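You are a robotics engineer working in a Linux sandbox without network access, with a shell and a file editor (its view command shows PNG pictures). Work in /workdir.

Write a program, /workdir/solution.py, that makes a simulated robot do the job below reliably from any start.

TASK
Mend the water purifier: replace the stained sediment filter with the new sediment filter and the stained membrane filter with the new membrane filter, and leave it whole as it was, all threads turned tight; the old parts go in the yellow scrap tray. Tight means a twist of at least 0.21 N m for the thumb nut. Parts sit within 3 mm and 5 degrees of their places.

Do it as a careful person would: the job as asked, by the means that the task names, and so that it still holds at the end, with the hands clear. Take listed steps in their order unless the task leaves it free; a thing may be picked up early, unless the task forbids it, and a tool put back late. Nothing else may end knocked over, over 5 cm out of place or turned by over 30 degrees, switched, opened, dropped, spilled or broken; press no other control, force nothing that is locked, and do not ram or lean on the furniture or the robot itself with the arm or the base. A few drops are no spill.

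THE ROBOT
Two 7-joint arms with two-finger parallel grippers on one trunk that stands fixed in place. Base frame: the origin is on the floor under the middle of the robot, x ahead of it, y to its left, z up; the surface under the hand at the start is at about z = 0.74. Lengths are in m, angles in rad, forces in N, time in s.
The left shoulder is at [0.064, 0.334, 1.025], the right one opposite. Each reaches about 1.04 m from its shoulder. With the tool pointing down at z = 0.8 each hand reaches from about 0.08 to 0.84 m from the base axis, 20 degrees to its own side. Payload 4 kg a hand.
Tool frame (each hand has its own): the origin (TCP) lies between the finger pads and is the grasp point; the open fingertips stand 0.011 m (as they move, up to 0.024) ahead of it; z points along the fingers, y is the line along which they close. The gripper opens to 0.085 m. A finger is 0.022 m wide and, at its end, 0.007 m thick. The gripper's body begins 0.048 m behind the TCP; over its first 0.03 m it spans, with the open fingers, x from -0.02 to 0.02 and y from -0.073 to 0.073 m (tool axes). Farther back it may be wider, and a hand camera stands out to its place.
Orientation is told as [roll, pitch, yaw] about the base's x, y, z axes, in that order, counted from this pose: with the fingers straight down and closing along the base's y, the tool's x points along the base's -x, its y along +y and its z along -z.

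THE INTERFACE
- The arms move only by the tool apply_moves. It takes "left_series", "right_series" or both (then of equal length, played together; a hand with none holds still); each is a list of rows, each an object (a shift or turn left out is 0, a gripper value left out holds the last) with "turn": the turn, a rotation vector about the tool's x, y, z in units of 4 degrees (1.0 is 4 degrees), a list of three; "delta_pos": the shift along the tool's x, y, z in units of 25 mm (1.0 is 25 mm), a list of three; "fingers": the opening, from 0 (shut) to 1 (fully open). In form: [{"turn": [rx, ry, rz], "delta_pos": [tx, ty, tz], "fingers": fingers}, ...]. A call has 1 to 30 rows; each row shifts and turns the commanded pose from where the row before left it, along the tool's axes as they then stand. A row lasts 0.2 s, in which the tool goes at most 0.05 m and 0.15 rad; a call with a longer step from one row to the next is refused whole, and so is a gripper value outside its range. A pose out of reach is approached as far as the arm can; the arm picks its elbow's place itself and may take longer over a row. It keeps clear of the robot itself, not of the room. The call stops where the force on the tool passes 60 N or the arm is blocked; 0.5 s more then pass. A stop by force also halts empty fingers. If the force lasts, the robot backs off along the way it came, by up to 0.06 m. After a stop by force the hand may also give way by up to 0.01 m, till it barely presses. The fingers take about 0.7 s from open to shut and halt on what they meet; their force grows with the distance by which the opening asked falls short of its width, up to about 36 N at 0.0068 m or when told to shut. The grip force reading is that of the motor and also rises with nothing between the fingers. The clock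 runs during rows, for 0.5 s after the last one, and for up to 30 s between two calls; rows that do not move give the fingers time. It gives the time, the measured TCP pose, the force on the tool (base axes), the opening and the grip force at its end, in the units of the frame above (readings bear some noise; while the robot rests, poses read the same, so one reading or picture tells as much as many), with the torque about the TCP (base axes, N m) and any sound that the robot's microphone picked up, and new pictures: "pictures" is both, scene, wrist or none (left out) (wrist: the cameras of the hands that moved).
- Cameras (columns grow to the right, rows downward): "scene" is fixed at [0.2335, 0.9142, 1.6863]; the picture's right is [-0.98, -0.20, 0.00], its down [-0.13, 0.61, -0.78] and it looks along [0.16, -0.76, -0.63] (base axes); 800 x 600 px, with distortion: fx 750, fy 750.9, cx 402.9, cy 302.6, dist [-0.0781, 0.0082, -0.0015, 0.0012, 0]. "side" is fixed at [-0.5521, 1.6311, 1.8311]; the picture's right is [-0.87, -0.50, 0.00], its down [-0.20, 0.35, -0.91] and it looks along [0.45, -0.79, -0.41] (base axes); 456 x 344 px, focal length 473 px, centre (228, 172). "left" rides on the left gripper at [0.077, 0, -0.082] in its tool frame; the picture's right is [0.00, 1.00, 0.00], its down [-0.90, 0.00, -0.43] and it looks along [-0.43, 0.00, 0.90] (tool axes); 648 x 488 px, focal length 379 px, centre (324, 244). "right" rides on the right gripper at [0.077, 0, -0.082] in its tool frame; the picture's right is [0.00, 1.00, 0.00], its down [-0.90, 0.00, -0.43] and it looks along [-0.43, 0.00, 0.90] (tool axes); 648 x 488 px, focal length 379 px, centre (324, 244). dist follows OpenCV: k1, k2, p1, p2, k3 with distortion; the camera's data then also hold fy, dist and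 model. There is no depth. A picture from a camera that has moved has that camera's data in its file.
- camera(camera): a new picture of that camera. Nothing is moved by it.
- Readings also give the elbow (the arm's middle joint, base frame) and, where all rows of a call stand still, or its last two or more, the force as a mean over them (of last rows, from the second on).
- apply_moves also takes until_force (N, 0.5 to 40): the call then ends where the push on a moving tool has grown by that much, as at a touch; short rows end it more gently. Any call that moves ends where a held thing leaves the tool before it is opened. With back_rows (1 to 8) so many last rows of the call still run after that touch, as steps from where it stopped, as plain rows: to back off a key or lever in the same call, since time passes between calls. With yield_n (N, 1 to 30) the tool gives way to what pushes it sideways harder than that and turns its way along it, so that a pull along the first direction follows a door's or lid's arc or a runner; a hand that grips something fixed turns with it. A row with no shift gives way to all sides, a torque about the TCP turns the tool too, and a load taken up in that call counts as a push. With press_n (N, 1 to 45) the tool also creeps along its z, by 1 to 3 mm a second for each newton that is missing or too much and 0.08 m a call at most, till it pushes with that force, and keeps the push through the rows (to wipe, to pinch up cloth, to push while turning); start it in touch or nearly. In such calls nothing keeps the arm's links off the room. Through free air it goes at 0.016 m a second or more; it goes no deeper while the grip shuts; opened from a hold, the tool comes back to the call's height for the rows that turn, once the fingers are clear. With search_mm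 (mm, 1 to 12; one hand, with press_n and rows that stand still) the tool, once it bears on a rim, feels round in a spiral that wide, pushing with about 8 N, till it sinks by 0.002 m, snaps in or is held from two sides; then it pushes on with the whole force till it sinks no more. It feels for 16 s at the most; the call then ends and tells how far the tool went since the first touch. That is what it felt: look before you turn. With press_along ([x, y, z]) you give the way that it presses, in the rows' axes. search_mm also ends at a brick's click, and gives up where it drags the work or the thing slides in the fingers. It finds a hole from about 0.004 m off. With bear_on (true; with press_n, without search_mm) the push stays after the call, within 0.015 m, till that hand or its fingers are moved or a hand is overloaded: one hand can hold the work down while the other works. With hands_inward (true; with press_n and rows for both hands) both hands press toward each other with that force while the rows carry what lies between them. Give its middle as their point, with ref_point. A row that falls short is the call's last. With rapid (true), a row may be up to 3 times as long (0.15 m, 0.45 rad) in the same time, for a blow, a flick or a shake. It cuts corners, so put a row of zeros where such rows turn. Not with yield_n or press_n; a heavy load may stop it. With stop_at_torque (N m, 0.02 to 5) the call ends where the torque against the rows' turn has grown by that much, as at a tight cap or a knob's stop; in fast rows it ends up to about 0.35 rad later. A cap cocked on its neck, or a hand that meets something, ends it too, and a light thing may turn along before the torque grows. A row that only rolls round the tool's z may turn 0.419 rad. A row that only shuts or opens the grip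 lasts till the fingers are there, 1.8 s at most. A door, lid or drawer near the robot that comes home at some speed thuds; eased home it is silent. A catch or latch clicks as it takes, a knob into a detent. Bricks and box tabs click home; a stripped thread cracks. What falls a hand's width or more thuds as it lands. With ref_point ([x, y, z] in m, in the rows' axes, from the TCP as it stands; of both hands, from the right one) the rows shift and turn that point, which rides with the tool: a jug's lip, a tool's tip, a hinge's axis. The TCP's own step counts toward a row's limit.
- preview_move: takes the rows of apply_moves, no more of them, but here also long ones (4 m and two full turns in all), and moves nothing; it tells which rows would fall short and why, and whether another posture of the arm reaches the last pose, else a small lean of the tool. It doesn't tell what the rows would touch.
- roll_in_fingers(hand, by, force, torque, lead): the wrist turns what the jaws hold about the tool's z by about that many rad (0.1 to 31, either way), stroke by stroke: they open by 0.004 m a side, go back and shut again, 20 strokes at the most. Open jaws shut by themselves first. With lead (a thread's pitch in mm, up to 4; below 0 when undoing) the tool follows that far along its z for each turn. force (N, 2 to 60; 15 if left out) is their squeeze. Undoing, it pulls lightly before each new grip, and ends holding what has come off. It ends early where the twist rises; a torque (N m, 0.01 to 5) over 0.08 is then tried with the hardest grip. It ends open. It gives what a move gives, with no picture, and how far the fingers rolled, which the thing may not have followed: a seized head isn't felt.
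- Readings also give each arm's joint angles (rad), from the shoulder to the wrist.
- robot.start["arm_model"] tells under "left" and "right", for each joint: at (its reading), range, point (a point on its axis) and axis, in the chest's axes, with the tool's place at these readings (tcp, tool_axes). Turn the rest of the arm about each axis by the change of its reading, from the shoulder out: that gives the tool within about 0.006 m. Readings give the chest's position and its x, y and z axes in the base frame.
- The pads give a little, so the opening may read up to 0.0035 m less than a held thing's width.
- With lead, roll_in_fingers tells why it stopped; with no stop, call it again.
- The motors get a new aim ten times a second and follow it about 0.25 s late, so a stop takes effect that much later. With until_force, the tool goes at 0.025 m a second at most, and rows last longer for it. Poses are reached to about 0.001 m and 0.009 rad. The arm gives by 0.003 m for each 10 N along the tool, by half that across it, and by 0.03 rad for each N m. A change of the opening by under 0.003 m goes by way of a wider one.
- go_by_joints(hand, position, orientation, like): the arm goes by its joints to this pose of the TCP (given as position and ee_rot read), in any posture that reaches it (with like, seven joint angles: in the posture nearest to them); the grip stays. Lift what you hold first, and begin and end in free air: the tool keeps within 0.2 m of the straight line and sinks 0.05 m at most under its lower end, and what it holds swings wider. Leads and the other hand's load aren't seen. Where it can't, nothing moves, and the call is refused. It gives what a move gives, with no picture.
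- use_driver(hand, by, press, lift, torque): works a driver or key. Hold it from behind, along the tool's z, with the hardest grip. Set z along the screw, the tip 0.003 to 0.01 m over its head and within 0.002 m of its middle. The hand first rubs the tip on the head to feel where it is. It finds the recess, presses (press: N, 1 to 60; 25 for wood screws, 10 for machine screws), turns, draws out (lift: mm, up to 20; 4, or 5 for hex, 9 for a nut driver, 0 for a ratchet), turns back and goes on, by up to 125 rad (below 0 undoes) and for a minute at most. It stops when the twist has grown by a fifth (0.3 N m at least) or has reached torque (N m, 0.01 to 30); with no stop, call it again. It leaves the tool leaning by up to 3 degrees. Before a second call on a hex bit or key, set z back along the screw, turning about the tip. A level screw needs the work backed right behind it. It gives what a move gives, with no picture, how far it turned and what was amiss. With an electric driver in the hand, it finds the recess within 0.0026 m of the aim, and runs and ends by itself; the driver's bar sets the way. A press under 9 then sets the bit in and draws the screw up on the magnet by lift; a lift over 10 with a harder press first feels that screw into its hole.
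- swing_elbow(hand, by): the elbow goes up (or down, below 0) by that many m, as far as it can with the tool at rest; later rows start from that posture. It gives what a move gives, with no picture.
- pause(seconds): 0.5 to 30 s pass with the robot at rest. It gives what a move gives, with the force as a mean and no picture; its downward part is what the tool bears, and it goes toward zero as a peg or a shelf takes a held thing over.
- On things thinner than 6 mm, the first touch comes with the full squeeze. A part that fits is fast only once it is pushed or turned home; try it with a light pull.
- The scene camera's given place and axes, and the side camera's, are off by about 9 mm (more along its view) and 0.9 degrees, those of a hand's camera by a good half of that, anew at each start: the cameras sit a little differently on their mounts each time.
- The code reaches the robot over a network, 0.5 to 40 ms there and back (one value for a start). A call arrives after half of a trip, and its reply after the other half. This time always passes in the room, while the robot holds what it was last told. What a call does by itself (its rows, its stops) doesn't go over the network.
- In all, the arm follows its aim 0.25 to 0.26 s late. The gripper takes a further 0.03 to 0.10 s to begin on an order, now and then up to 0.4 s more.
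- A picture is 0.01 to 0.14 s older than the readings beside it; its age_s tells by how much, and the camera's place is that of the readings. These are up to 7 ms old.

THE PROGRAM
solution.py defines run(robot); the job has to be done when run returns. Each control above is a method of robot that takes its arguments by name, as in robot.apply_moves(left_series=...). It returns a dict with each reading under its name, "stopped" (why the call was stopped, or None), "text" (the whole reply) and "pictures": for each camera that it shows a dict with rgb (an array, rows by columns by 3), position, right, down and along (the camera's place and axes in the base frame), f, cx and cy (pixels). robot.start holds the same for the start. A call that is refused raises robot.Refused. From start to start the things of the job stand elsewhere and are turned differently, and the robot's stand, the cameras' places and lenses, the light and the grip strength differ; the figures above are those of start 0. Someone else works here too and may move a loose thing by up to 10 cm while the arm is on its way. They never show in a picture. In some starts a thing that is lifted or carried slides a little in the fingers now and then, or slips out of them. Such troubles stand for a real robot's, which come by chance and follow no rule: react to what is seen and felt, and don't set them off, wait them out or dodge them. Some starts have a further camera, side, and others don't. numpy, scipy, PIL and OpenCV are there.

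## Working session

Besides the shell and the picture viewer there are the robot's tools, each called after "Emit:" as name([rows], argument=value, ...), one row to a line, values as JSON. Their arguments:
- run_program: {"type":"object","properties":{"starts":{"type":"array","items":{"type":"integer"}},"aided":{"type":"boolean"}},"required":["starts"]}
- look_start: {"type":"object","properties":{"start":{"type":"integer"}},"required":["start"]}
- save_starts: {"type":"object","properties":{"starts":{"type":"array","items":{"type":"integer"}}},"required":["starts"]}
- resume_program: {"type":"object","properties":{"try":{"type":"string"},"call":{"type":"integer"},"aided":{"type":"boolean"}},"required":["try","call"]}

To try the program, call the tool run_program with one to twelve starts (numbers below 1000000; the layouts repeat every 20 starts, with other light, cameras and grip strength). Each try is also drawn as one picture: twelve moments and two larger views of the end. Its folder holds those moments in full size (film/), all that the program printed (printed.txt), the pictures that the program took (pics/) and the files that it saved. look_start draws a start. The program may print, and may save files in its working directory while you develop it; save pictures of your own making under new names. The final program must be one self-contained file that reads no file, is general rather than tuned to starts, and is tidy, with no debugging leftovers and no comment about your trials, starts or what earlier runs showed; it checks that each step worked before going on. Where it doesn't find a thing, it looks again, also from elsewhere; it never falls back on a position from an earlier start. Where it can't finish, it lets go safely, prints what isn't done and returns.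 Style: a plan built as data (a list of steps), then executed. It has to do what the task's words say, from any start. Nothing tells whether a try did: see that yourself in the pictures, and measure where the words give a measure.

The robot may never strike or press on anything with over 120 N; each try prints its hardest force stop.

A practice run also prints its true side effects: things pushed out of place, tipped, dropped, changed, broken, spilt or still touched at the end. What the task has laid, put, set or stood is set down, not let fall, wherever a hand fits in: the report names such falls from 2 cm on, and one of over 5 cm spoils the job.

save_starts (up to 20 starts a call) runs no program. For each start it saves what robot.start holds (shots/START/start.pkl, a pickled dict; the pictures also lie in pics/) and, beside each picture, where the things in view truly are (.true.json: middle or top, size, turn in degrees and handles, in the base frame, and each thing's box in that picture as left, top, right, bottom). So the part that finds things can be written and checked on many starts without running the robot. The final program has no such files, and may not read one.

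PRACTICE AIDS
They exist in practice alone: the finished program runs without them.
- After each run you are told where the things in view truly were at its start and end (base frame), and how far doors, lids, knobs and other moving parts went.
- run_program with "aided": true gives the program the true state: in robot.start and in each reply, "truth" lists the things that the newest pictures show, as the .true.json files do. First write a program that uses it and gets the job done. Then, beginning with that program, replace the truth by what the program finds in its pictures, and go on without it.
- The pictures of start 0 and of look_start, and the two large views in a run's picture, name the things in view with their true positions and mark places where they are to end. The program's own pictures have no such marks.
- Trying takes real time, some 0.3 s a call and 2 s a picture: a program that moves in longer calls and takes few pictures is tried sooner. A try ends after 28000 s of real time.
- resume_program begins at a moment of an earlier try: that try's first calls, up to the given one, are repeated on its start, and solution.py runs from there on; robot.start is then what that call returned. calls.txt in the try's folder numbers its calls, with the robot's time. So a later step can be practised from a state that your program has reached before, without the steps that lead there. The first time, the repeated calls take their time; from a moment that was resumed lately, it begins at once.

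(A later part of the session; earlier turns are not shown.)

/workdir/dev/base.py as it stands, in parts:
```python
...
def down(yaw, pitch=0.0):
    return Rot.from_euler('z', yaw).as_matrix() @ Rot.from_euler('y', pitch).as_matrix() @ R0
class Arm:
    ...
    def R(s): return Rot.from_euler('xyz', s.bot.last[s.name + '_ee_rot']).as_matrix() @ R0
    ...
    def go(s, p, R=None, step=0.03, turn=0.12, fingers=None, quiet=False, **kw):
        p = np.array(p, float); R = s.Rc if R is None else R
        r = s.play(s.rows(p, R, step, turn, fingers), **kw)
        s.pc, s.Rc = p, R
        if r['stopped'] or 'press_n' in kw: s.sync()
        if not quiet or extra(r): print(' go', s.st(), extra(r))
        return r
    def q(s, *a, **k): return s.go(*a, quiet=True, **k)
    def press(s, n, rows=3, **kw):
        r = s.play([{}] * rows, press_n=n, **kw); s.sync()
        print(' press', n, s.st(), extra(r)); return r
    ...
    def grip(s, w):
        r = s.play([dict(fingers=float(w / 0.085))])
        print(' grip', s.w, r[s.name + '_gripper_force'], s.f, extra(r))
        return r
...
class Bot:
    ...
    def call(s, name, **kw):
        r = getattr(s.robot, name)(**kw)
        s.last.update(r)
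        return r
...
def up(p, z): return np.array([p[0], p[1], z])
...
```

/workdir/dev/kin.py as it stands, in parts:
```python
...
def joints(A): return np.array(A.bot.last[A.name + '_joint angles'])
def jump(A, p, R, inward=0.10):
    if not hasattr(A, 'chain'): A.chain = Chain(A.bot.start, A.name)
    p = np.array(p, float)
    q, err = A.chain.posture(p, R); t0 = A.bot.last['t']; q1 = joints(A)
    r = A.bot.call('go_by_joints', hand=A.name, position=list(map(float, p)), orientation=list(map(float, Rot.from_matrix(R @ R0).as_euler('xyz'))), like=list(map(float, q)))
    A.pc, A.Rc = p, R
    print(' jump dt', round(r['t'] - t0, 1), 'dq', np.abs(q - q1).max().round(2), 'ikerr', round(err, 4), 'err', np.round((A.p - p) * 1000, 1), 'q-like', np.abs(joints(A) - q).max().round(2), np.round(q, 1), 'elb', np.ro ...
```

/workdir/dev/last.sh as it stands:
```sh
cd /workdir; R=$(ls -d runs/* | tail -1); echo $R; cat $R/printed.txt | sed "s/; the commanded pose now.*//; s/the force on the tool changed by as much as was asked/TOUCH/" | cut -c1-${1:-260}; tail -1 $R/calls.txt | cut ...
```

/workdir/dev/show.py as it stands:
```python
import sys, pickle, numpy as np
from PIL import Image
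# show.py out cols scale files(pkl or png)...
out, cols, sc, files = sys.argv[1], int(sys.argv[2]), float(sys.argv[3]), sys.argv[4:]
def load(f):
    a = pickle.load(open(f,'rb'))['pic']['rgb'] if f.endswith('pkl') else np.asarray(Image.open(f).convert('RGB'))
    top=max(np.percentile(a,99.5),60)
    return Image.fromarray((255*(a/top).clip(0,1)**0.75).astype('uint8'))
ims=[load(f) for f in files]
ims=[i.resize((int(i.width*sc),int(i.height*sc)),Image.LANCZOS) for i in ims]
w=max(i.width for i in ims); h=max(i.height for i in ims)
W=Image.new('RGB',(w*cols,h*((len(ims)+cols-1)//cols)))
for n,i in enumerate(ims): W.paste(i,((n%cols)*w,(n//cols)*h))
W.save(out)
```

View /workdir/pics/m1.png

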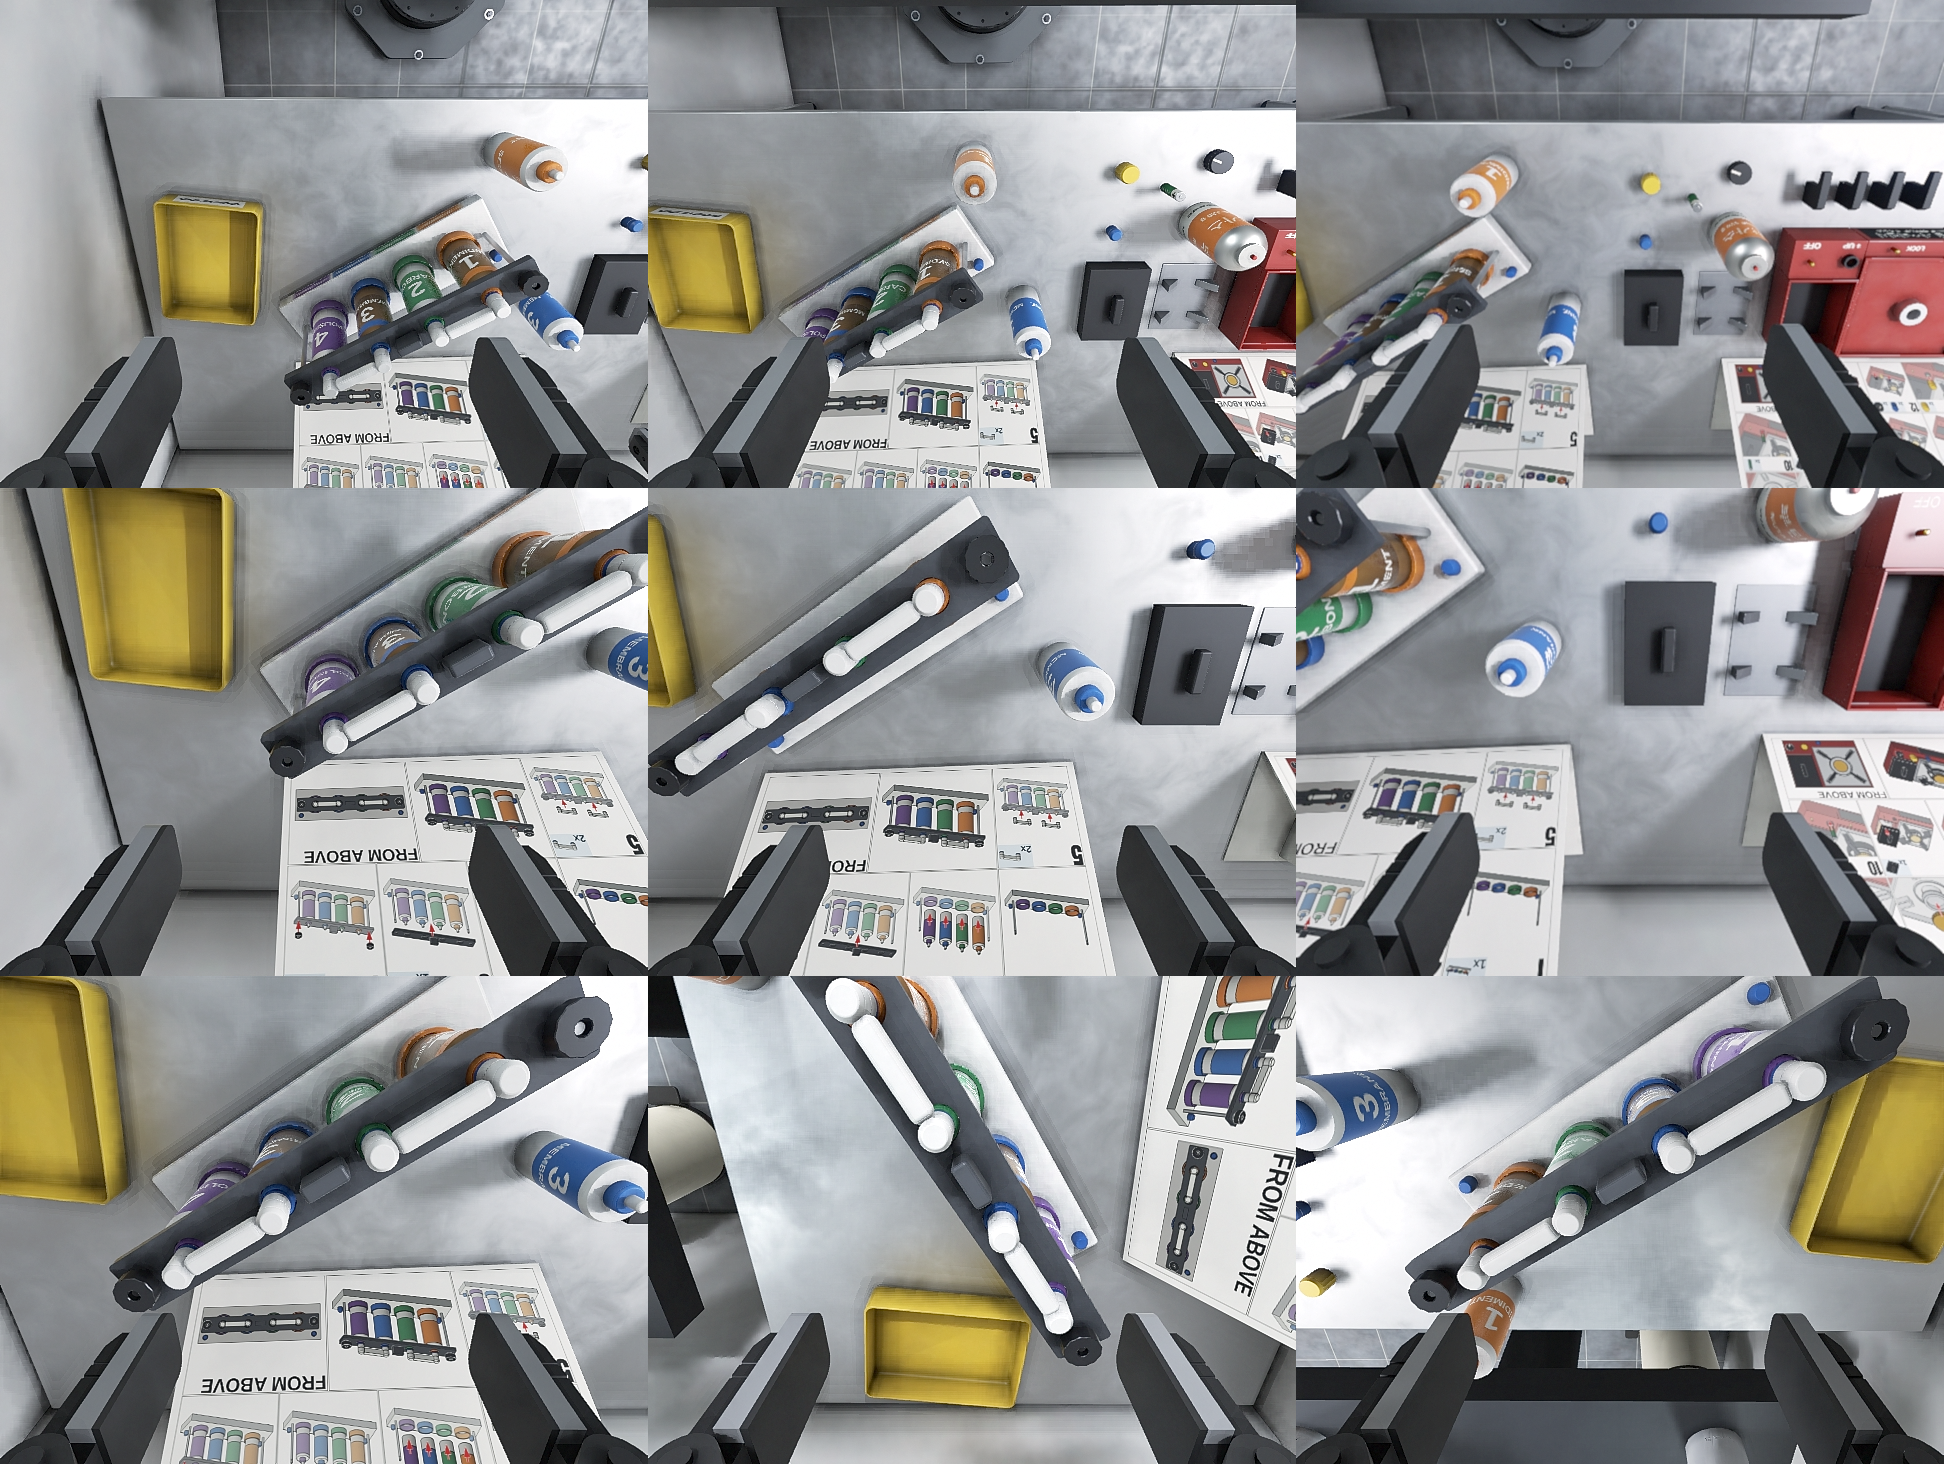

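```bash
cd /workdir; cat > dev/e13.py <<'E'
import builtins
def print(*a):
    with open('log.txt', 'a') as f: builtins.print(*a, file=f)
def run(robot):
    B = Bot(robot); L, R = B.left, B.right
    T = {}; ALL = []
    def shot(A, tag):
        B.call('pause', seconds=0.5)
        r = A.shot(tag)
        for x in r['truth']: T[x['name']] = x
        ALL[:] = r['truth']
        return r
    for x in robot.start['truth']: T[x['name']] = x
    jump(R, (0.34, -0.26, 1.22), down(0.2 if joints(R)[6] < 0 else -0.6)); shot(R, 'R1')
    jump(L, (0.30, 0.15, 1.22), down(0)); shot(L, 'L1')
    jump(L, (0.58, 0.15, 1.12), down(0)); shot(L, 'L2')
    c = np.array(T['purifier base']['centre']); c[2] = 1.07
    jump(L, (0.33, 0.42, 1.18), down(0.6))
    jump(R, (0.58, -0.28, 1.12), down(-0.6)); shot(R, 'R2')
    jump(R, (0.32, -0.03, 1.22), down(0)); shot(R, 'R3')
    jump(R, (0.56, -0.05, 1.12), down(0)); shot(R, 'R4')
    for k, y in enumerate((-210, -120, -30)):
        jump(R, c, down(np.radians(y))); shot(R, f'C{k}')
    py = np.radians(T['purifier base']['yaw']); c0 = c.copy()
    def near(name, p):
        cand = [x for x in ALL if x['name'] == name]
        return min(cand, key=lambda x: np.linalg.norm(np.array(x['centre'])[:2] - p[:2])) if cand else None
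    def rel(A, name, tag):
        shot(A, tag); x = near(name, A.p)
        if x is None: print('   ', tag, 'not seen, w', A.w); return
        print('   ', tag, 'rel', np.round(1000 * A.R.T @ (np.array(x['centre']) - A.p), 1), 'yaw', x['yaw'], 'tilt', x['tilt'], 'w', A.w, 'F', A.f)
    def trial(A, name, p, yaw, zg, op, zc, tag):
        jump(A, up(p, zc), down(yaw)); shot(A, tag + 'h')
        x = near(name, p); print(tag, 'expected', p[:2], 'is', x and x['centre'])
        if x is None: return
        p = np.array(x['centre'])
        A.q(up(p, zg + 0.05), fingers=op); shot(A, tag + 'l')
        x = near(name, p); print(tag, 'low is', x['centre']); p = np.array(x['centre'])
        A.q(up(p, zg + 0.05)); A.q(up(p, zg), step=0.01); A.grip(0); rel(A, name, tag + 'g')
        A.q(up(p, zg + 0.03), step=0.01); A.q(up(p, zc)); rel(A, name, tag + 'u')
        for k in range(2):
            A.q(up(p, zc) + [-0.05, 0.12 * (1 if p[1] < 0 else -1), 0]); A.q(up(p, zc)); rel(A, name, tag + f'c{k}')
        A.q(up(p, zg + 0.025))
        A.go(up(p, zg - 0.01), step=0.004, until_force=4)
        rel(A, name, tag + 'd')
        if 'pipe' in name: A.press(12); rel(A, name, tag + 'p')
        A.grip(op); A.q(up(A.pc, zc)); shot(A, tag + 'e'); print(tag, 'end', near(name, p))
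    u = np.array([np.cos(py), np.sin(py), 0])
    trial(R, 'link pipe', c0 + 0.076 * u, py, 0.938, 0.04, 1.02, 'pB')
    trial(R, 'link pipe', c0 - 0.076 * u, py, 0.938, 0.04, 1.02, 'pA')
    for name in ('sediment filter', 'membrane filter'):
        p = np.array(T[name]['centre']); o = np.array(T['membrane filter' if name[0] == 's' else 'sediment filter']['centre'])
        if np.hypot(p[0] - 0.06, p[1] + 0.334) < 0.63 and np.linalg.norm(p - o) > 0.13 and abs(np.cross(u, p - c0)[2]) > 0.12:
            trial(R, name, p, py, 0.855, 0.08, 1.06, name[:3])
    print('end t', B.last['t'])
E
cat dev/base.py dev/kin.py dev/e13.py > solution.py
```

```text
(no output)
```

Emit:
run_program(starts=[10,11,12,13,14,15,16,17,18,19], aided=true)

```text
start 10: the program ran to its end; ended at 163 s after 127 calls; force stops 0; side effects: none; picture: runs/013_start10/film.png
truly, at the start (base frame, m): purifier base middle [0.528, -0.059, 0.829], turned -123.0 degrees; sediment filter middle [0.373, 0.222, 0.816], turned -87.0 degrees; carbon filter middle [0.549, -0.027, 0.846], turned -123.0 degrees; membrane filter middle [0.333, -0.123, 0.816], turned -177.0 degrees; polishing filter middle [0.465, -0.154, 0.846], turned -123.0 degrees; clamp plate middle [0.528, -0.059, 0.912], turned -123.0 degrees; link pipe middle [0.57, 0.004, 0.923], turned -123.0 degrees; link pipe middle [0.486, -0.123, 0.923], turned -123.0 degrees; thumb nut middle [0.616, 0.074, 0.914], turned -123.0 degrees; thumb nut middle [0.44, -0.193, 0.914], turned -123.0 degrees; stained sediment filter middle [0.591, 0.036, 0.846], turned -123.0 degrees; stained membrane filter middle [0.507, -0.091, 0.846], turned -123.0 degrees; scrap top [0.487, -0.363, 0.744], turned -84.0 degrees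; blue lock grip middle [0.425, 0.29, 0.752], turned -90.0 degrees; yellow spark button middle [0.33, 0.295, 0.753], turned -90.0 degrees; black can cover middle [0.55, 0.305, 0.762], turned -90.0 degrees
truly, at the end (base frame, m): purifier base middle [0.528, -0.059, 0.829], turned -123.0 degrees; sediment filter middle [0.373, 0.222, 0.816], turned -87.0 degrees; carbon filter middle [0.549, -0.027, 0.846], turned -123.0 degrees; membrane filter middle [0.333, -0.122, 0.816], turned -176.0 degrees; polishing filter middle [0.465, -0.154, 0.846], turned -123.0 degrees; clamp plate middle [0.528, -0.059, 0.912], turned -123.0 degrees; link pipe middle [0.57, 0.004, 0.923], turned -123.0 degrees; link pipe middle [0.486, -0.123, 0.923], turned -123.0 degrees; thumb nut middle [0.616, 0.074, 0.914], turned -123.0 degrees; thumb nut middle [0.44, -0.193, 0.914], turned -123.0 degrees; stained sediment filter middle [0.591, 0.036, 0.846], turned -123.0 degrees; stained membrane filter middle [0.507, -0.091, 0.846], turned -123.0 degrees; scrap top [0.487, -0.363, 0.744], turned -84.0 degrees; orange gas can middle [0.41, 0.425, 0.805], turned -90.0 degrees; yellow scrap tray middle [0.487, -0.363, 0.762], turned -84.0 degrees; green battery middle [0.355, 0.36, 0.765], turned -90.0 degrees

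start 11: the program ran to its end; ended at 191 s after 158 calls; force stops 0; side effects: none; picture: runs/013_start11/film.png
truly, at the start (base frame, m): purifier base middle [0.458, -0.09, 0.829], turned -96.0 degrees; sediment filter middle [0.327, -0.145, 0.816], turned 152.0 degrees; carbon filter middle [0.462, -0.052, 0.846], turned -96.0 degrees; membrane filter middle [0.288, 0.173, 0.816], turned -133.0 degrees; polishing filter middle [0.447, -0.204, 0.846], turned -96.0 degrees; clamp plate middle [0.458, -0.09, 0.912], turned -96.0 degrees; link pipe middle [0.466, -0.015, 0.923], turned -96.0 degrees; link pipe middle [0.451, -0.166, 0.923], turned -96.0 degrees; thumb nut middle [0.474, 0.069, 0.914], turned -96.0 degrees; thumb nut middle [0.442, -0.249, 0.914], turned -96.0 degrees; stained sediment filter middle [0.47, 0.023, 0.846], turned -96.0 degrees; stained membrane filter middle [0.454, -0.128, 0.846], turned -96.0 degrees; scrap top [0.413, -0.397, 0.744], turned -89.0 degrees; yellow scrap tray middle [0.413, -0.397, 0.762], turned -89.0 degrees; yellow spark button middle [0.33, 0.295, 0.753], turned -90.0 degrees; blue lock grip middle [0.425, 0.29, 0.752], turned -90.0 degrees
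truly, at the end (base frame, m): purifier base middle [0.458, -0.09, 0.829], turned -96.0 degrees; sediment filter middle [0.327, -0.144, 0.816], turned 152.0 degrees; carbon filter middle [0.462, -0.052, 0.846], turned -96.0 degrees; membrane filter middle [0.286, 0.173, 0.816], turned -133.0 degrees; polishing filter middle [0.447, -0.204, 0.846], turned -96.0 degrees; clamp plate middle [0.458, -0.09, 0.912], turned -96.0 degrees; link pipe middle [0.466, -0.015, 0.923], turned -96.0 degrees; link pipe middle [0.451, -0.166, 0.923], turned -96.0 degrees; thumb nut middle [0.474, 0.069, 0.914], turned -96.0 degrees; thumb nut middle [0.442, -0.249, 0.914], turned -96.0 degrees; stained sediment filter middle [0.47, 0.023, 0.846], turned -96.0 degrees; stained membrane filter middle [0.454, -0.128, 0.846], turned -96.0 degrees; scrap top [0.413, -0.397, 0.744], turned -89.0 degrees; yellow spark button middle [0.33, 0.295, 0.753], turned -90.0 degrees; blue lock grip middle [0.425, 0.29, 0.752], turned -90.0 degrees; gas knob middle [0.315, 0.425, 0.749], turned -20.0 degrees

start 12: the program ran to its end; ended at 137 s after 96 calls; force stops 0; side effects: none; picture: runs/013_start12/film.png
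truly, at the start (base frame, m): purifier base middle [0.377, -0.205, 0.829], turned -90.0 degrees; sediment filter middle [0.577, -0.163, 0.816], turned 148.0 degrees; carbon filter middle [0.377, -0.167, 0.846], turned -90.0 degrees; membrane filter middle [0.58, -0.051, 0.816], turned -130.0 degrees; polishing filter middle [0.377, -0.319, 0.846], turned -90.0 degrees; clamp plate middle [0.377, -0.205, 0.912], turned -90.0 degrees; link pipe middle [0.377, -0.129, 0.923], turned -90.0 degrees; link pipe middle [0.377, -0.281, 0.923], turned -90.0 degrees; thumb nut middle [0.378, -0.045, 0.914], turned -90.0 degrees; thumb nut middle [0.376, -0.365, 0.914], turned -90.0 degrees; stained sediment filter middle [0.378, -0.091, 0.846], turned -90.0 degrees; stained membrane filter middle [0.377, -0.243, 0.846], turned -90.0 degrees; scrap top [0.555, -0.382, 0.744], turned -92.0 degrees
truly, at the end (base frame, m): purifier base middle [0.377, -0.205, 0.829], turned -90.0 degrees; sediment filter middle [0.577, -0.163, 0.816], turned 148.0 degrees; carbon filter middle [0.377, -0.167, 0.846], turned -90.0 degrees; membrane filter middle [0.58, -0.051, 0.816], turned -130.0 degrees; polishing filter middle [0.377, -0.319, 0.846], turned -90.0 degrees; clamp plate middle [0.377, -0.205, 0.912], turned -90.0 degrees; link pipe middle [0.377, -0.129, 0.923], turned -90.0 degrees; link pipe middle [0.377, -0.281, 0.923], turned -90.0 degrees; thumb nut middle [0.378, -0.045, 0.914], turned -90.0 degrees; thumb nut middle [0.377, -0.365, 0.914], turned -90.0 degrees; stained sediment filter middle [0.378, -0.091, 0.846], turned -90.0 degrees; stained membrane filter middle [0.377, -0.243, 0.846], turned -90.0 degrees; scrap top [0.555, -0.382, 0.744], turned -92.0 degrees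; yellow scrap tray middle [0.555, -0.382, 0.762], turned -92.0 degrees; yellow spark button middle [0.38, 0.195, 0.753], turned -90.0 degrees; orange gas can middle [0.46, 0.325, 0.805], turned -90.0 degrees

start 13: the program ran to its end; ended at 161 s after 127 calls; force stops 0; side effects: none; picture: runs/013_start13/film.png
truly, at the start (base frame, m): purifier base middle [0.506, -0.091, 0.829], turned -88.0 degrees; sediment filter middle [0.469, 0.183, 0.816], turned 13.0 degrees; carbon filter middle [0.505, -0.053, 0.846], turned -88.0 degrees; membrane filter middle [0.337, -0.007, 0.816], turned -155.0 degrees; polishing filter middle [0.509, -0.205, 0.846], turned -88.0 degrees; clamp plate middle [0.506, -0.091, 0.912], turned -88.0 degrees; link pipe middle [0.504, -0.015, 0.923], turned -88.0 degrees; link pipe middle [0.508, -0.167, 0.923], turned -88.0 degrees; thumb nut middle [0.502, 0.069, 0.914], turned -88.0 degrees; thumb nut middle [0.511, -0.251, 0.914], turned -88.0 degrees; stained sediment filter middle [0.503, 0.023, 0.846], turned -88.0 degrees; stained membrane filter middle [0.507, -0.129, 0.846], turned -88.0 degrees; scrap top [0.559, -0.372, 0.744], turned -93.0 degrees
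truly, at the end (base frame, m): purifier base middle [0.506, -0.091, 0.829], turned -88.0 degrees; sediment filter middle [0.469, 0.183, 0.816], turned 13.0 degrees; carbon filter middle [0.505, -0.053, 0.846], turned -88.0 degrees; membrane filter middle [0.336, -0.008, 0.816], turned -155.0 degrees; polishing filter middle [0.509, -0.205, 0.846], turned -88.0 degrees; clamp plate middle [0.506, -0.091, 0.912], turned -88.0 degrees; link pipe middle [0.504, -0.015, 0.923], turned -88.0 degrees; link pipe middle [0.508, -0.166, 0.923], turned -88.0 degrees; thumb nut middle [0.502, 0.069, 0.914], turned -88.0 degrees; thumb nut middle [0.511, -0.251, 0.914], turned -88.0 degrees; stained sediment filter middle [0.503, 0.023, 0.846], turned -88.0 degrees; stained membrane filter middle [0.507, -0.129, 0.846], turned -88.0 degrees; scrap top [0.559, -0.372, 0.744], turned -93.0 degrees; yellow spark button middle [0.33, 0.295, 0.753], turned -90.0 degrees

start 14: the program ran to its end; ended at 130 s after 96 calls; force stops 0; side effects: none; picture: runs/013_start14/film.png
truly, at the start (base frame, m): purifier base middle [0.444, -0.081, 0.829], turned -47.0 degrees; sediment filter middle [0.321, 0.194, 0.816], turned 6.0 degrees; carbon filter middle [0.418, -0.053, 0.846], turned -47.0 degrees; membrane filter middle [0.433, 0.149, 0.816], turned -111.0 degrees; polishing filter middle [0.522, -0.164, 0.846], turned -47.0 degrees; clamp plate middle [0.444, -0.081, 0.912], turned -47.0 degrees; link pipe middle [0.392, -0.025, 0.923], turned -47.0 degrees; link pipe middle [0.496, -0.136, 0.923], turned -47.0 degrees; thumb nut middle [0.334, 0.036, 0.914], turned -47.0 degrees; thumb nut middle [0.553, -0.197, 0.914], turned -47.0 degrees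; stained sediment filter middle [0.366, 0.003, 0.846], turned -47.0 degrees; stained membrane filter middle [0.47, -0.108, 0.846], turned -47.0 degrees; scrap top [0.425, -0.369, 0.744], turned -107.0 degrees; yellow scrap tray middle [0.425, -0.369, 0.762], turned -107.0 degrees; blue lock grip middle [0.425, 0.29, 0.752], turned -90.0 degrees; black can cover middle [0.55, 0.305, 0.762], turned -90.0 degrees
truly, at the end (base frame, m): purifier base middle [0.444, -0.08, 0.829], turned -47.0 degrees; sediment filter middle [0.321, 0.194, 0.816], turned 6.0 degrees; carbon filter middle [0.418, -0.053, 0.846], turned -47.0 degrees; membrane filter middle [0.433, 0.149, 0.816], turned -111.0 degrees; polishing filter middle [0.522, -0.164, 0.846], turned -47.0 degrees; clamp plate middle [0.444, -0.08, 0.912], turned -47.0 degrees; link pipe middle [0.392, -0.025, 0.923], turned -47.0 degrees; link pipe middle [0.496, -0.136, 0.923], turned -47.0 degrees; thumb nut middle [0.334, 0.036, 0.914], turned -47.0 degrees; thumb nut middle [0.553, -0.197, 0.914], turned -47.0 degrees; stained sediment filter middle [0.366, 0.003, 0.846], turned -47.0 degrees; stained membrane filter middle [0.47, -0.108, 0.846], turned -47.0 degrees; scrap top [0.425, -0.369, 0.744], turned -107.0 degrees; orange gas can middle [0.41, 0.425, 0.805], turned -90.0 degrees; blue lock grip middle [0.425, 0.29, 0.752], turned -90.0 degrees; purifier leaflet middle [0.767, -0.009, 0.873], turned -94.0 degrees

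start 15: the program ran to its end; ended at 168 s after 127 calls; force stops 0; side effects: none; picture: runs/013_start15/film.png
truly, at the start (base frame, m): purifier base middle [0.513, -0.142, 0.829], turned -99.0 degrees; sediment filter middle [0.396, 0.141, 0.816], turned -132.0 degrees; carbon filter middle [0.519, -0.104, 0.846], turned -99.0 degrees; membrane filter middle [0.528, 0.111, 0.816], turned 20.0 degrees; polishing filter middle [0.496, -0.254, 0.846], turned -99.0 degrees; clamp plate middle [0.513, -0.142, 0.912], turned -99.0 degrees; link pipe middle [0.524, -0.066, 0.923], turned -99.0 degrees; link pipe middle [0.502, -0.217, 0.923], turned -99.0 degrees; thumb nut middle [0.537, 0.017, 0.914], turned -99.0 degrees; thumb nut middle [0.489, -0.3, 0.914], turned -99.0 degrees; stained sediment filter middle [0.53, -0.029, 0.846], turned -99.0 degrees; stained membrane filter middle [0.507, -0.179, 0.846], turned -99.0 degrees; scrap top [0.375, -0.441, 0.744], turned -94.0 degrees; blue lock grip middle [0.425, 0.24, 0.752], turned -90.0 degrees; yellow scrap tray middle [0.375, -0.441, 0.762], turned -94.0 degrees; black can cover middle [0.55, 0.255, 0.762], turned -90.0 degrees
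truly, at the end (base frame, m): purifier base middle [0.513, -0.142, 0.829], turned -99.0 degrees; sediment filter middle [0.396, 0.142, 0.816], turned -132.0 degrees; carbon filter middle [0.519, -0.104, 0.846], turned -99.0 degrees; membrane filter middle [0.528, 0.111, 0.816], turned 20.0 degrees; polishing filter middle [0.496, -0.254, 0.846], turned -99.0 degrees; clamp plate middle [0.513, -0.142, 0.912], turned -99.0 degrees; link pipe middle [0.524, -0.067, 0.923], turned -99.0 degrees; link pipe middle [0.501, -0.217, 0.923], turned -99.0 degrees; thumb nut middle [0.537, 0.017, 0.914], turned -99.0 degrees; thumb nut middle [0.489, -0.3, 0.914], turned -99.0 degrees; stained sediment filter middle [0.53, -0.029, 0.846], turned -99.0 degrees; stained membrane filter middle [0.507, -0.179, 0.846], turned -99.0 degrees; blue lock grip middle [0.425, 0.24, 0.752], turned -90.0 degrees; yellow spark button middle [0.33, 0.245, 0.753], turned -90.0 degrees; green battery middle [0.355, 0.31, 0.765], turned -90.0 degrees; orange gas can middle [0.41, 0.375, 0.805], turned -90.0 degrees

start 16: the program ran to its end; ended at 126 s after 96 calls; force stops 0; side effects: none; picture: runs/013_start16/film.png
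truly, at the start (base frame, m): purifier base middle [0.436, -0.045, 0.829], turned -44.0 degrees; sediment filter middle [0.577, 0.187, 0.816], turned 174.0 degrees; carbon filter middle [0.408, -0.018, 0.846], turned -44.0 degrees; membrane filter middle [0.469, 0.19, 0.816], turned 70.0 degrees; polishing filter middle [0.518, -0.124, 0.846], turned -44.0 degrees; clamp plate middle [0.436, -0.045, 0.912], turned -44.0 degrees; link pipe middle [0.381, 0.008, 0.923], turned -44.0 degrees; link pipe middle [0.49, -0.097, 0.923], turned -44.0 degrees; thumb nut middle [0.32, 0.066, 0.914], turned -44.0 degrees; thumb nut middle [0.551, -0.155, 0.914], turned -44.0 degrees; stained sediment filter middle [0.353, 0.034, 0.846], turned -44.0 degrees; stained membrane filter middle [0.463, -0.071, 0.846], turned -44.0 degrees; scrap top [0.544, -0.331, 0.744], turned -111.0 degrees; blue lock grip middle [0.425, 0.29, 0.752], turned -90.0 degrees; black can cover middle [0.55, 0.305, 0.762], turned -90.0 degrees; yellow spark button middle [0.33, 0.295, 0.753], turned -90.0 degrees
truly, at the end (base frame, m): purifier base middle [0.436, -0.045, 0.829], turned -44.0 degrees; sediment filter middle [0.577, 0.187, 0.816], turned 174.0 degrees; carbon filter middle [0.408, -0.018, 0.846], turned -44.0 degrees; membrane filter middle [0.469, 0.19, 0.816], turned 70.0 degrees; polishing filter middle [0.518, -0.124, 0.846], turned -44.0 degrees; clamp plate middle [0.436, -0.045, 0.912], turned -44.0 degrees; link pipe middle [0.381, 0.008, 0.923], turned -44.0 degrees; link pipe middle [0.491, -0.097, 0.923], turned -44.0 degrees; thumb nut middle [0.32, 0.066, 0.914], turned -44.0 degrees; thumb nut middle [0.551, -0.155, 0.914], turned -44.0 degrees; stained sediment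 filter middle [0.353, 0.034, 0.846], turned -44.0 degrees; stained membrane filter middle [0.463, -0.071, 0.846], turned -44.0 degrees; blue lock grip middle [0.425, 0.29, 0.752], turned -90.0 degrees; orange gas can middle [0.41, 0.425, 0.805], turned -90.0 degrees; yellow spark button middle [0.33, 0.295, 0.753], turned -90.0 degrees; green battery middle [0.355, 0.36, 0.765], turned -90.0 degrees

start 17: the program ran to its end; ended at 134 s after 96 calls; force stops 0; side effects: none; picture: runs/013_start17/film.png
truly, at the start (base frame, m): purifier base middle [0.417, -0.138, 0.829], turned -85.0 degrees; sediment filter middle [0.302, 0.134, 0.816], turned 65.0 degrees; carbon filter middle [0.414, -0.1, 0.846], turned -85.0 degrees; membrane filter middle [0.572, 0.082, 0.816], turned 86.0 degrees; polishing filter middle [0.428, -0.252, 0.846], turned -85.0 degrees; clamp plate middle [0.417, -0.138, 0.912], turned -85.0 degrees; link pipe middle [0.41, -0.063, 0.923], turned -85.0 degrees; link pipe middle [0.424, -0.214, 0.923], turned -85.0 degrees; thumb nut middle [0.402, 0.021, 0.914], turned -85.0 degrees; thumb nut middle [0.432, -0.298, 0.914], turned -85.0 degrees; stained sediment filter middle [0.406, -0.025, 0.846], turned -85.0 degrees; stained membrane filter middle [0.421, -0.176, 0.846], turned -85.0 degrees; scrap top [0.4, -0.422, 0.744], turned -86.0 degrees; yellow scrap tray middle [0.4, -0.422, 0.762], turned -86.0 degrees; purifier leaflet middle [0.669, -0.226, 0.873], turned -79.0 degrees; black can cover middle [0.5, 0.255, 0.762], turned -90.0 degrees
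truly, at the end (base frame, m): purifier base middle [0.417, -0.138, 0.829], turned -85.0 degrees; sediment filter middle [0.302, 0.134, 0.816], turned 65.0 degrees; carbon filter middle [0.414, -0.1, 0.846], turned -85.0 degrees; membrane filter middle [0.572, 0.082, 0.816], turned 86.0 degrees; polishing filter middle [0.428, -0.252, 0.846], turned -85.0 degrees; clamp plate middle [0.417, -0.138, 0.912], turned -85.0 degrees; link pipe middle [0.41, -0.062, 0.923], turned -85.0 degrees; link pipe middle [0.424, -0.214, 0.923], turned -85.0 degrees; thumb nut middle [0.402, 0.021, 0.914], turned -85.0 degrees; thumb nut middle [0.432, -0.298, 0.914], turned -85.0 degrees; stained sediment filter middle [0.406, -0.025, 0.846], turned -85.0 degrees; stained membrane filter middle [0.421, -0.176, 0.846], turned -85.0 degrees; scrap top [0.4, -0.422, 0.744], turned -86.0 degrees; purifier leaflet middle [0.669, -0.226, 0.873], turned -79.0 degrees; orange gas can middle [0.36, 0.375, 0.805], turned -90.0 degrees; blue lock grip middle [0.375, 0.24, 0.752], turned -90.0 degrees

start 18: the program ran to its end; ended at 163 s after 127 calls; force stops 0; side effects: none; picture: runs/013_start18/film.png
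truly, at the start (base frame, m): purifier base middle [0.414, -0.114, 0.829], turned -80.0 degrees; sediment filter middle [0.611, -0.123, 0.816], turned -162.0 degrees; carbon filter middle [0.407, -0.076, 0.846], turned -80.0 degrees; membrane filter middle [0.421, 0.128, 0.816], turned -57.0 degrees; polishing filter middle [0.434, -0.226, 0.846], turned -80.0 degrees; clamp plate middle [0.414, -0.114, 0.912], turned -80.0 degrees; link pipe middle [0.401, -0.039, 0.923], turned -80.0 degrees; link pipe middle [0.427, -0.189, 0.923], turned -80.0 degrees; thumb nut middle [0.386, 0.044, 0.914], turned -80.0 degrees; thumb nut middle [0.442, -0.271, 0.914], turned -80.0 degrees; stained sediment filter middle [0.394, -0.002, 0.846], turned -80.0 degrees; stained membrane filter middle [0.421, -0.151, 0.846], turned -80.0 degrees; scrap top [0.521, -0.436, 0.744], turned -87.0 degrees
truly, at the end (base frame, m): purifier base middle [0.414, -0.114, 0.829], turned -80.0 degrees; sediment filter middle [0.612, -0.122, 0.816], turned -162.0 degrees; carbon filter middle [0.407, -0.076, 0.846], turned -80.0 degrees; membrane filter middle [0.421, 0.128, 0.816], turned -57.0 degrees; polishing filter middle [0.434, -0.226, 0.846], turned -80.0 degrees; clamp plate middle [0.414, -0.114, 0.912], turned -80.0 degrees; link pipe middle [0.401, -0.039, 0.923], turned -80.0 degrees; link pipe middle [0.428, -0.188, 0.923], turned -80.0 degrees; thumb nut middle [0.386, 0.044, 0.914], turned -80.0 degrees; thumb nut middle [0.442, -0.271, 0.914], turned -80.0 degrees; stained sediment filter middle [0.394, -0.002, 0.846], turned -80.0 degrees; stained membrane filter middle [0.421, -0.151, 0.846], turned -80.0 degrees; scrap top [0.521, -0.436, 0.744], turned -87.0 degrees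; purifier leaflet middle [0.832, -0.218, 0.873], turned -95.0 degrees; orange gas can middle [0.46, 0.375, 0.805], turned -90.0 degrees; pot support middle [0.383, 0.485, 0.764], turned 0.0 degrees

start 19: the program ran to its end; ended at 194 s after 158 calls; force stops 0; side effects: none; picture: runs/013_start19/film.png
truly, at the start (base frame, m): purifier base middle [0.512, -0.04, 0.829], turned -101.0 degrees; sediment filter middle [0.327, 0.017, 0.816], turned 142.0 degrees; carbon filter middle [0.519, -0.003, 0.846], turned -101.0 degrees; membrane filter middle [0.351, 0.204, 0.816], turned 43.0 degrees; polishing filter middle [0.49, -0.152, 0.846], turned -101.0 degrees; clamp plate middle [0.512, -0.04, 0.912], turned -101.0 degrees; link pipe middle [0.526, 0.034, 0.923], turned -101.0 degrees; link pipe middle [0.497, -0.115, 0.923], turned -101.0 degrees; thumb nut middle [0.543, 0.117, 0.914], turned -101.0 degrees; thumb nut middle [0.481, -0.198, 0.914], turned -101.0 degrees; stained sediment filter middle [0.534, 0.071, 0.846], turned -101.0 degrees; stained membrane filter middle [0.505, -0.078, 0.846], turned -101.0 degrees; scrap top [0.479, -0.363, 0.744], turned -110.0 degrees; blue lock grip middle [0.425, 0.29, 0.752], turned -90.0 degrees; black can cover middle [0.55, 0.305, 0.762], turned -90.0 degrees; yellow spark button middle [0.33, 0.295, 0.753], turned -90.0 degrees
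truly, at the end (base frame, m): purifier base middle [0.512, -0.04, 0.829], turned -101.0 degrees; sediment filter middle [0.327, 0.017, 0.816], turned 142.0 degrees; carbon filter middle [0.519, -0.003, 0.846], turned -101.0 degrees; membrane filter middle [0.351, 0.205, 0.816], turned 44.0 degrees; polishing filter middle [0.49, -0.152, 0.846], turned -101.0 degrees; clamp plate middle [0.512, -0.04, 0.912], turned -101.0 degrees; link pipe middle [0.526, 0.034, 0.923], turned -101.0 degrees; link pipe middle [0.497, -0.115, 0.923], turned -101.0 degrees; thumb nut middle [0.543, 0.117, 0.914], turned -101.0 degrees; thumb nut middle [0.481, -0.198, 0.914], turned -101.0 degrees; stained sediment filter middle [0.534, 0.071, 0.846], turned -101.0 degrees; stained membrane filter middle [0.505, -0.078, 0.846], turned -101.0 degrees; scrap top [0.479, -0.363, 0.744], turned -110.0 degrees; yellow spark button middle [0.33, 0.295, 0.753], turned -90.0 degrees; blue lock grip middle [0.425, 0.29, 0.752], turned -90.0 degrees; green battery middle [0.355, 0.36, 0.765], turned -90.0 degrees
```

```bash
cd /workdir; python3 - <<'E'
import re,glob
for s in range(10,20):
    out=[]
    for l in open(f'runs/013_start{s}/log.txt'):
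        m=re.match(r'\s+(\w+) rel \[(.*?)\] yaw (\S+) tilt (\S+) w (\S+)',l)
        if m: out.append(f"{m[1]}:{','.join(str(round(float(v))) for v in m[2].split())}"+(f"/t{m[4]}" if m[4]!='0' else ''))
        elif 'left the' in l or 'thud' in l or 'not seen' in l: out.append('!!'+l[:200])
    print(s,' '.join(out))
E
grep -v "jump" runs/013_start19/log.txt | sed "s/; the commanded pose now.*//; s/the force on the tool changed by as much as was asked/TOUCH/" | cut -c1-220 | head -20
```

```text
10 pBg:1,0,14 pBu:1,0,14 pBc0:1,0,15 pBc1:1,0,14 pBd:1,1,15 pBp:1,0,14 pAg:0,0,14 pAu:0,0,15 pAc0:0,0,14 pAc1:1,0,15 pAd:0,0,14 pAp:0,0,15 memg:1,0,40 memu:1,0,39 memc0:1,0,39 memc1:1,0,39 memd:1,0,40
11 pBg:0,0,14 pBu:0,0,14 pBc0:0,0,14 pBc1:0,0,15 pBd:0,0,14 pBp:-1,0,14 pAg:0,0,13 pAu:0,0,13 pAc0:0,0,13 pAc1:0,0,13 pAd:0,0,14 pAp:0,0,14 sedg:1,0,40 sedu:1,0,40 sedc0:1,0,41 sedc1:1,0,40 sedd:1,0,40 memg:0,0,39 memu:0,0,39 memc0:0,0,39 memc1:0,0,38 memd:0,0,39
12 pBg:0,0,15 pBu:0,0,15 pBc0:0,0,15 pBc1:0,0,14 pBd:0,0,14 pBp:0,0,15 pAg:0,0,14 pAu:-1,0,15 pAc0:0,0,14 pAc1:-1,0,14 pAd:-1,0,14 pAp:0,0,15
13 pBg:0,0,14 pBu:1,0,14 pBc0:1,0,14 pBc1:0,0,14 pBd:1,0,15 pBp:1,0,15 pAg:0,0,15 pAu:1,0,15 pAc0:1,0,15 pAc1:0,0,15 pAd:1,0,15 pAp:0,0,16 memg:0,0,40 memu:0,0,40 memc0:-1,0,40 memc1:-1,0,40 memd:-1,0,40
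14 pBg:0,0,14 pBu:0,0,15 pBc0:0,0,14 pBc1:-1,0,14/t1 pBd:-1,1,14 pBp:0,0,15 pAg:0,0,14 pAu:1,0,15 pAc0:0,0,14 pAc1:0,0,15 pAd:0,0,14 pAp:0,0,15
15 pBg:1,0,14 pBu:0,0,15 pBc0:0,1,14 pBc1:0,0,14 pBd:1,0,15 pBp:1,0,14 pAg:0,0,14 pAu:0,0,15 pAc0:0,0,15 pAc1:0,0,15 pAd:-1,0,14 pAp:-1,0,15 sedg:1,0,40 sedu:1,0,39 sedc0:1,0,40 sedc1:0,1,40 sedd:1,0,39
16 pBg:0,0,14 pBu:-1,0,15 pBc0:0,0,15 pBc1:0,0,14 pBd:0,0,14 pBp:0,0,15 pAg:1,0,14 pAu:1,0,14 pAc0:1,0,15 pAc1:1,0,15 pAd:0,0,15 pAp:1,0,15
17 pBg:0,0,14 pBu:0,0,14 pBc0:0,0,14 pBc1:0,0,15 pBd:0,0,15 pBp:0,0,15 pAg:0,0,14 pAu:1,0,15 pAc0:0,0,14 pAc1:1,0,14 pAd:1,0,15 pAp:1,0,15
18 pBg:1,0,14/t1 pBu:1,0,14/t1 pBc0:1,0,15/t1 pBc1:2,0,14/t1 pBd:2,0,14 pBp:2,0,15 pAg:0,0,15 pAu:0,0,15 pAc0:0,0,15 pAc1:0,0,14 pAd:0,0,15 pAp:1,0,15 sedg:0,0,40 sedu:0,0,39 sedc0:1,0,40 sedc1:0,0,40 sedd:1,0,40
19 pBg:0,0,14/t1 pBu:-1,0,14/t1 pBc0:0,0,14 pBc1:-1,0,15 pBd:0,0,14 pBp:0,0,15 pAg:0,0,14 pAu:0,0,15 pAc0:0,0,15 pAc1:0,0,15 pAd:0,0,15 pAp:0,1,15 sedg:0,0,40 sedu:0,0,39 sedc0:1,0,39 sedc1:0,0,40 sedd:0,0,40 memg:0,0,40 memu:1,0,40 memc0:1,0,40 memc1:1,0,39 memd:1,0,40
pB expected [ 0.49749852 -0.11460367] is [0.497, -0.115, 0.923]
pB low is [0.497, -0.115, 0.923]
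 grip 0.0136 43.7 [1.1 0.1 0.4] []
    pBg rel [-0.2  0.2 14.5] yaw -101.0 tilt 1 w 0.0136 F [ 0.7 -0.6  1.2]
    pBu rel [-0.7  0.1 14.5] yaw -101.0 tilt 1 w 0.0136 F [-0.4 -0.4  1. ]
    pBc0 rel [-0.3 -0.3 14.3] yaw -101.0 tilt 0 w 0.0136 F [0.6 0.1 0.1]
    pBc1 rel [-0.7  0.4 14.7] yaw -101.0 tilt 0 w 0.0136 F [-0.4  0.6 -0.3]
 go p [ 497.3 -114.4  938.3] rot [0.002, -0.002, -1.764] F [0.3 0.  0.6] M [0.03, 0.03, -0.01] w 0.0136 j7 1.15 elb [ 0.22 -0.19  1.38] ["stopped in row 9 (right hand): TOUCH
    pBd rel [-0.2  0.1 14.3] yaw -101.0 tilt 0 w 0.0136 F [ 2.3 -0.2 -0.3]
 press 12 p [ 497.  -114.8  938.3] rot [0.0, -0.002, -1.764] F [-2.8 -0.9 13.1] M [-0.1, 0.14, -0.01] w 0.0136 j7 1.152 elb [ 0.22 -0.18  1.38] []
    pBp rel [-0.2 -0.1 15.3] yaw -101.0 tilt 0 w 0.0136 F [-1.2 -1.1 12. ]
 grip 0.0406 0.2 [ 0.8  0.  -0.4] []
pB end {'name': 'link pipe', 'centre': [0.497, -0.115, 0.923], 'size': [0.095, 0.019, 0.031], 'yaw': -101.0, 'tilt': 0, 'foot_top_z': [0.908, 0.939]}
pA expected [0.52650148 0.03460367] is [0.526, 0.034, 0.923]
pA low is [0.526, 0.034, 0.923]
 grip 0.0138 44.3 [ 0.2 -0.6  0. ] []
    pAg rel [ 0.  -0.1 14. ] yaw -101.0 tilt 0 w 0.0138 F [ 0.2  0.4 -0.5]
    pAu rel [ 0.5 -0.2 14.8] yaw -101.0 tilt 0 w 0.0138 F [-0.4 -0.1 -0.6]
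    pAc0 rel [ 0.1 -0.5 14.7] yaw -101.0 tilt 0 w 0.0138 F [-0.3  0.  -0.6]
    pAc1 rel [ 0.1 -0.  14.8] yaw -101.0 tilt 0 w 0.0138 F [-0.3 -0.9  0.2]
```

```bash
cd /workdir; ls runs/00[2367]_start0/*.pkl runs/008_start0/*.pkl runs/010_start0/*.pkl | sed 's/runs.//; s/_start0.shot_/:/; s/.pkl//' | tr '\n' ' '; python3 dev/show.py pics/m1.png 3 1.0 runs/013_start19/shot_{pBh,pBl,pBu,sedh,sedl,sedu}.pkl
```

```text
002:a 002:b 002:c 002:d 002:e 002:f 002:g 002:h 002:i 002:j 003:n0 003:n1 003:n2 003:p0a 003:p0b 003:p0c 003:p1a 003:p1b 003:p1c 006:f0 006:n0b0 006:n0c 006:n0d 006:n1b0 006:n1c 006:n1d 006:s0 006:s1 006:s2 006:s3 006:s4 007:empty 007:f0 007:f1 007:n0c 007:n1c 007:s4 007:t0 007:t1 008:g0 008:g1 008:h0 008:h1 008:i0 008:i1 008:j0 008:j1 008:nn0 008:nn1 008:no0 008:no1 008:np00 008:np01 008:np10 008:np11 008:nq0 008:nq1 008:pl0 008:pl1 008:pl2 010:pl2 
```

View /workdir/pics/m1.png

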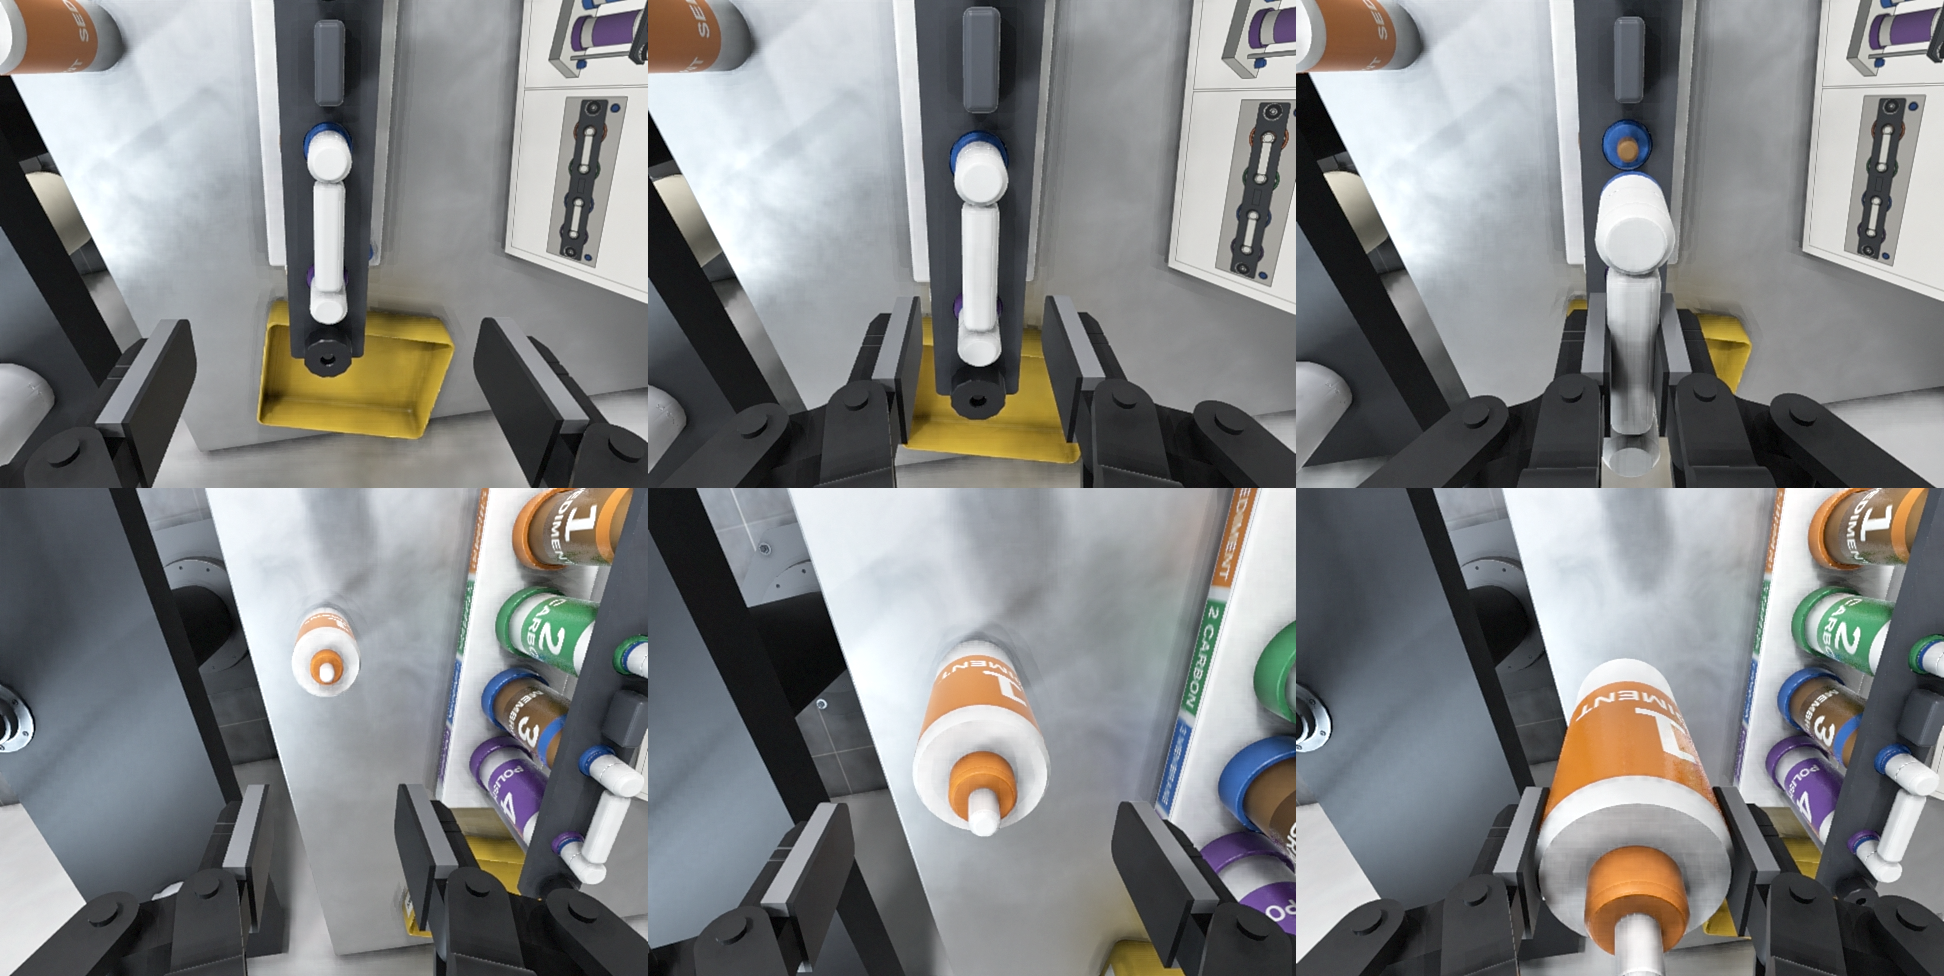

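```bash
cd /workdir; python3 dev/show.py pics/m1.png 3 1.0 runs/007_start0/shot_{empty,s4,t1}.pkl runs/006_start0/shot_{s0,s1,n0d}.pkl runs/008_start0/shot_{pl0,pl1,np00}.pkl
```

```text
(no output)
```

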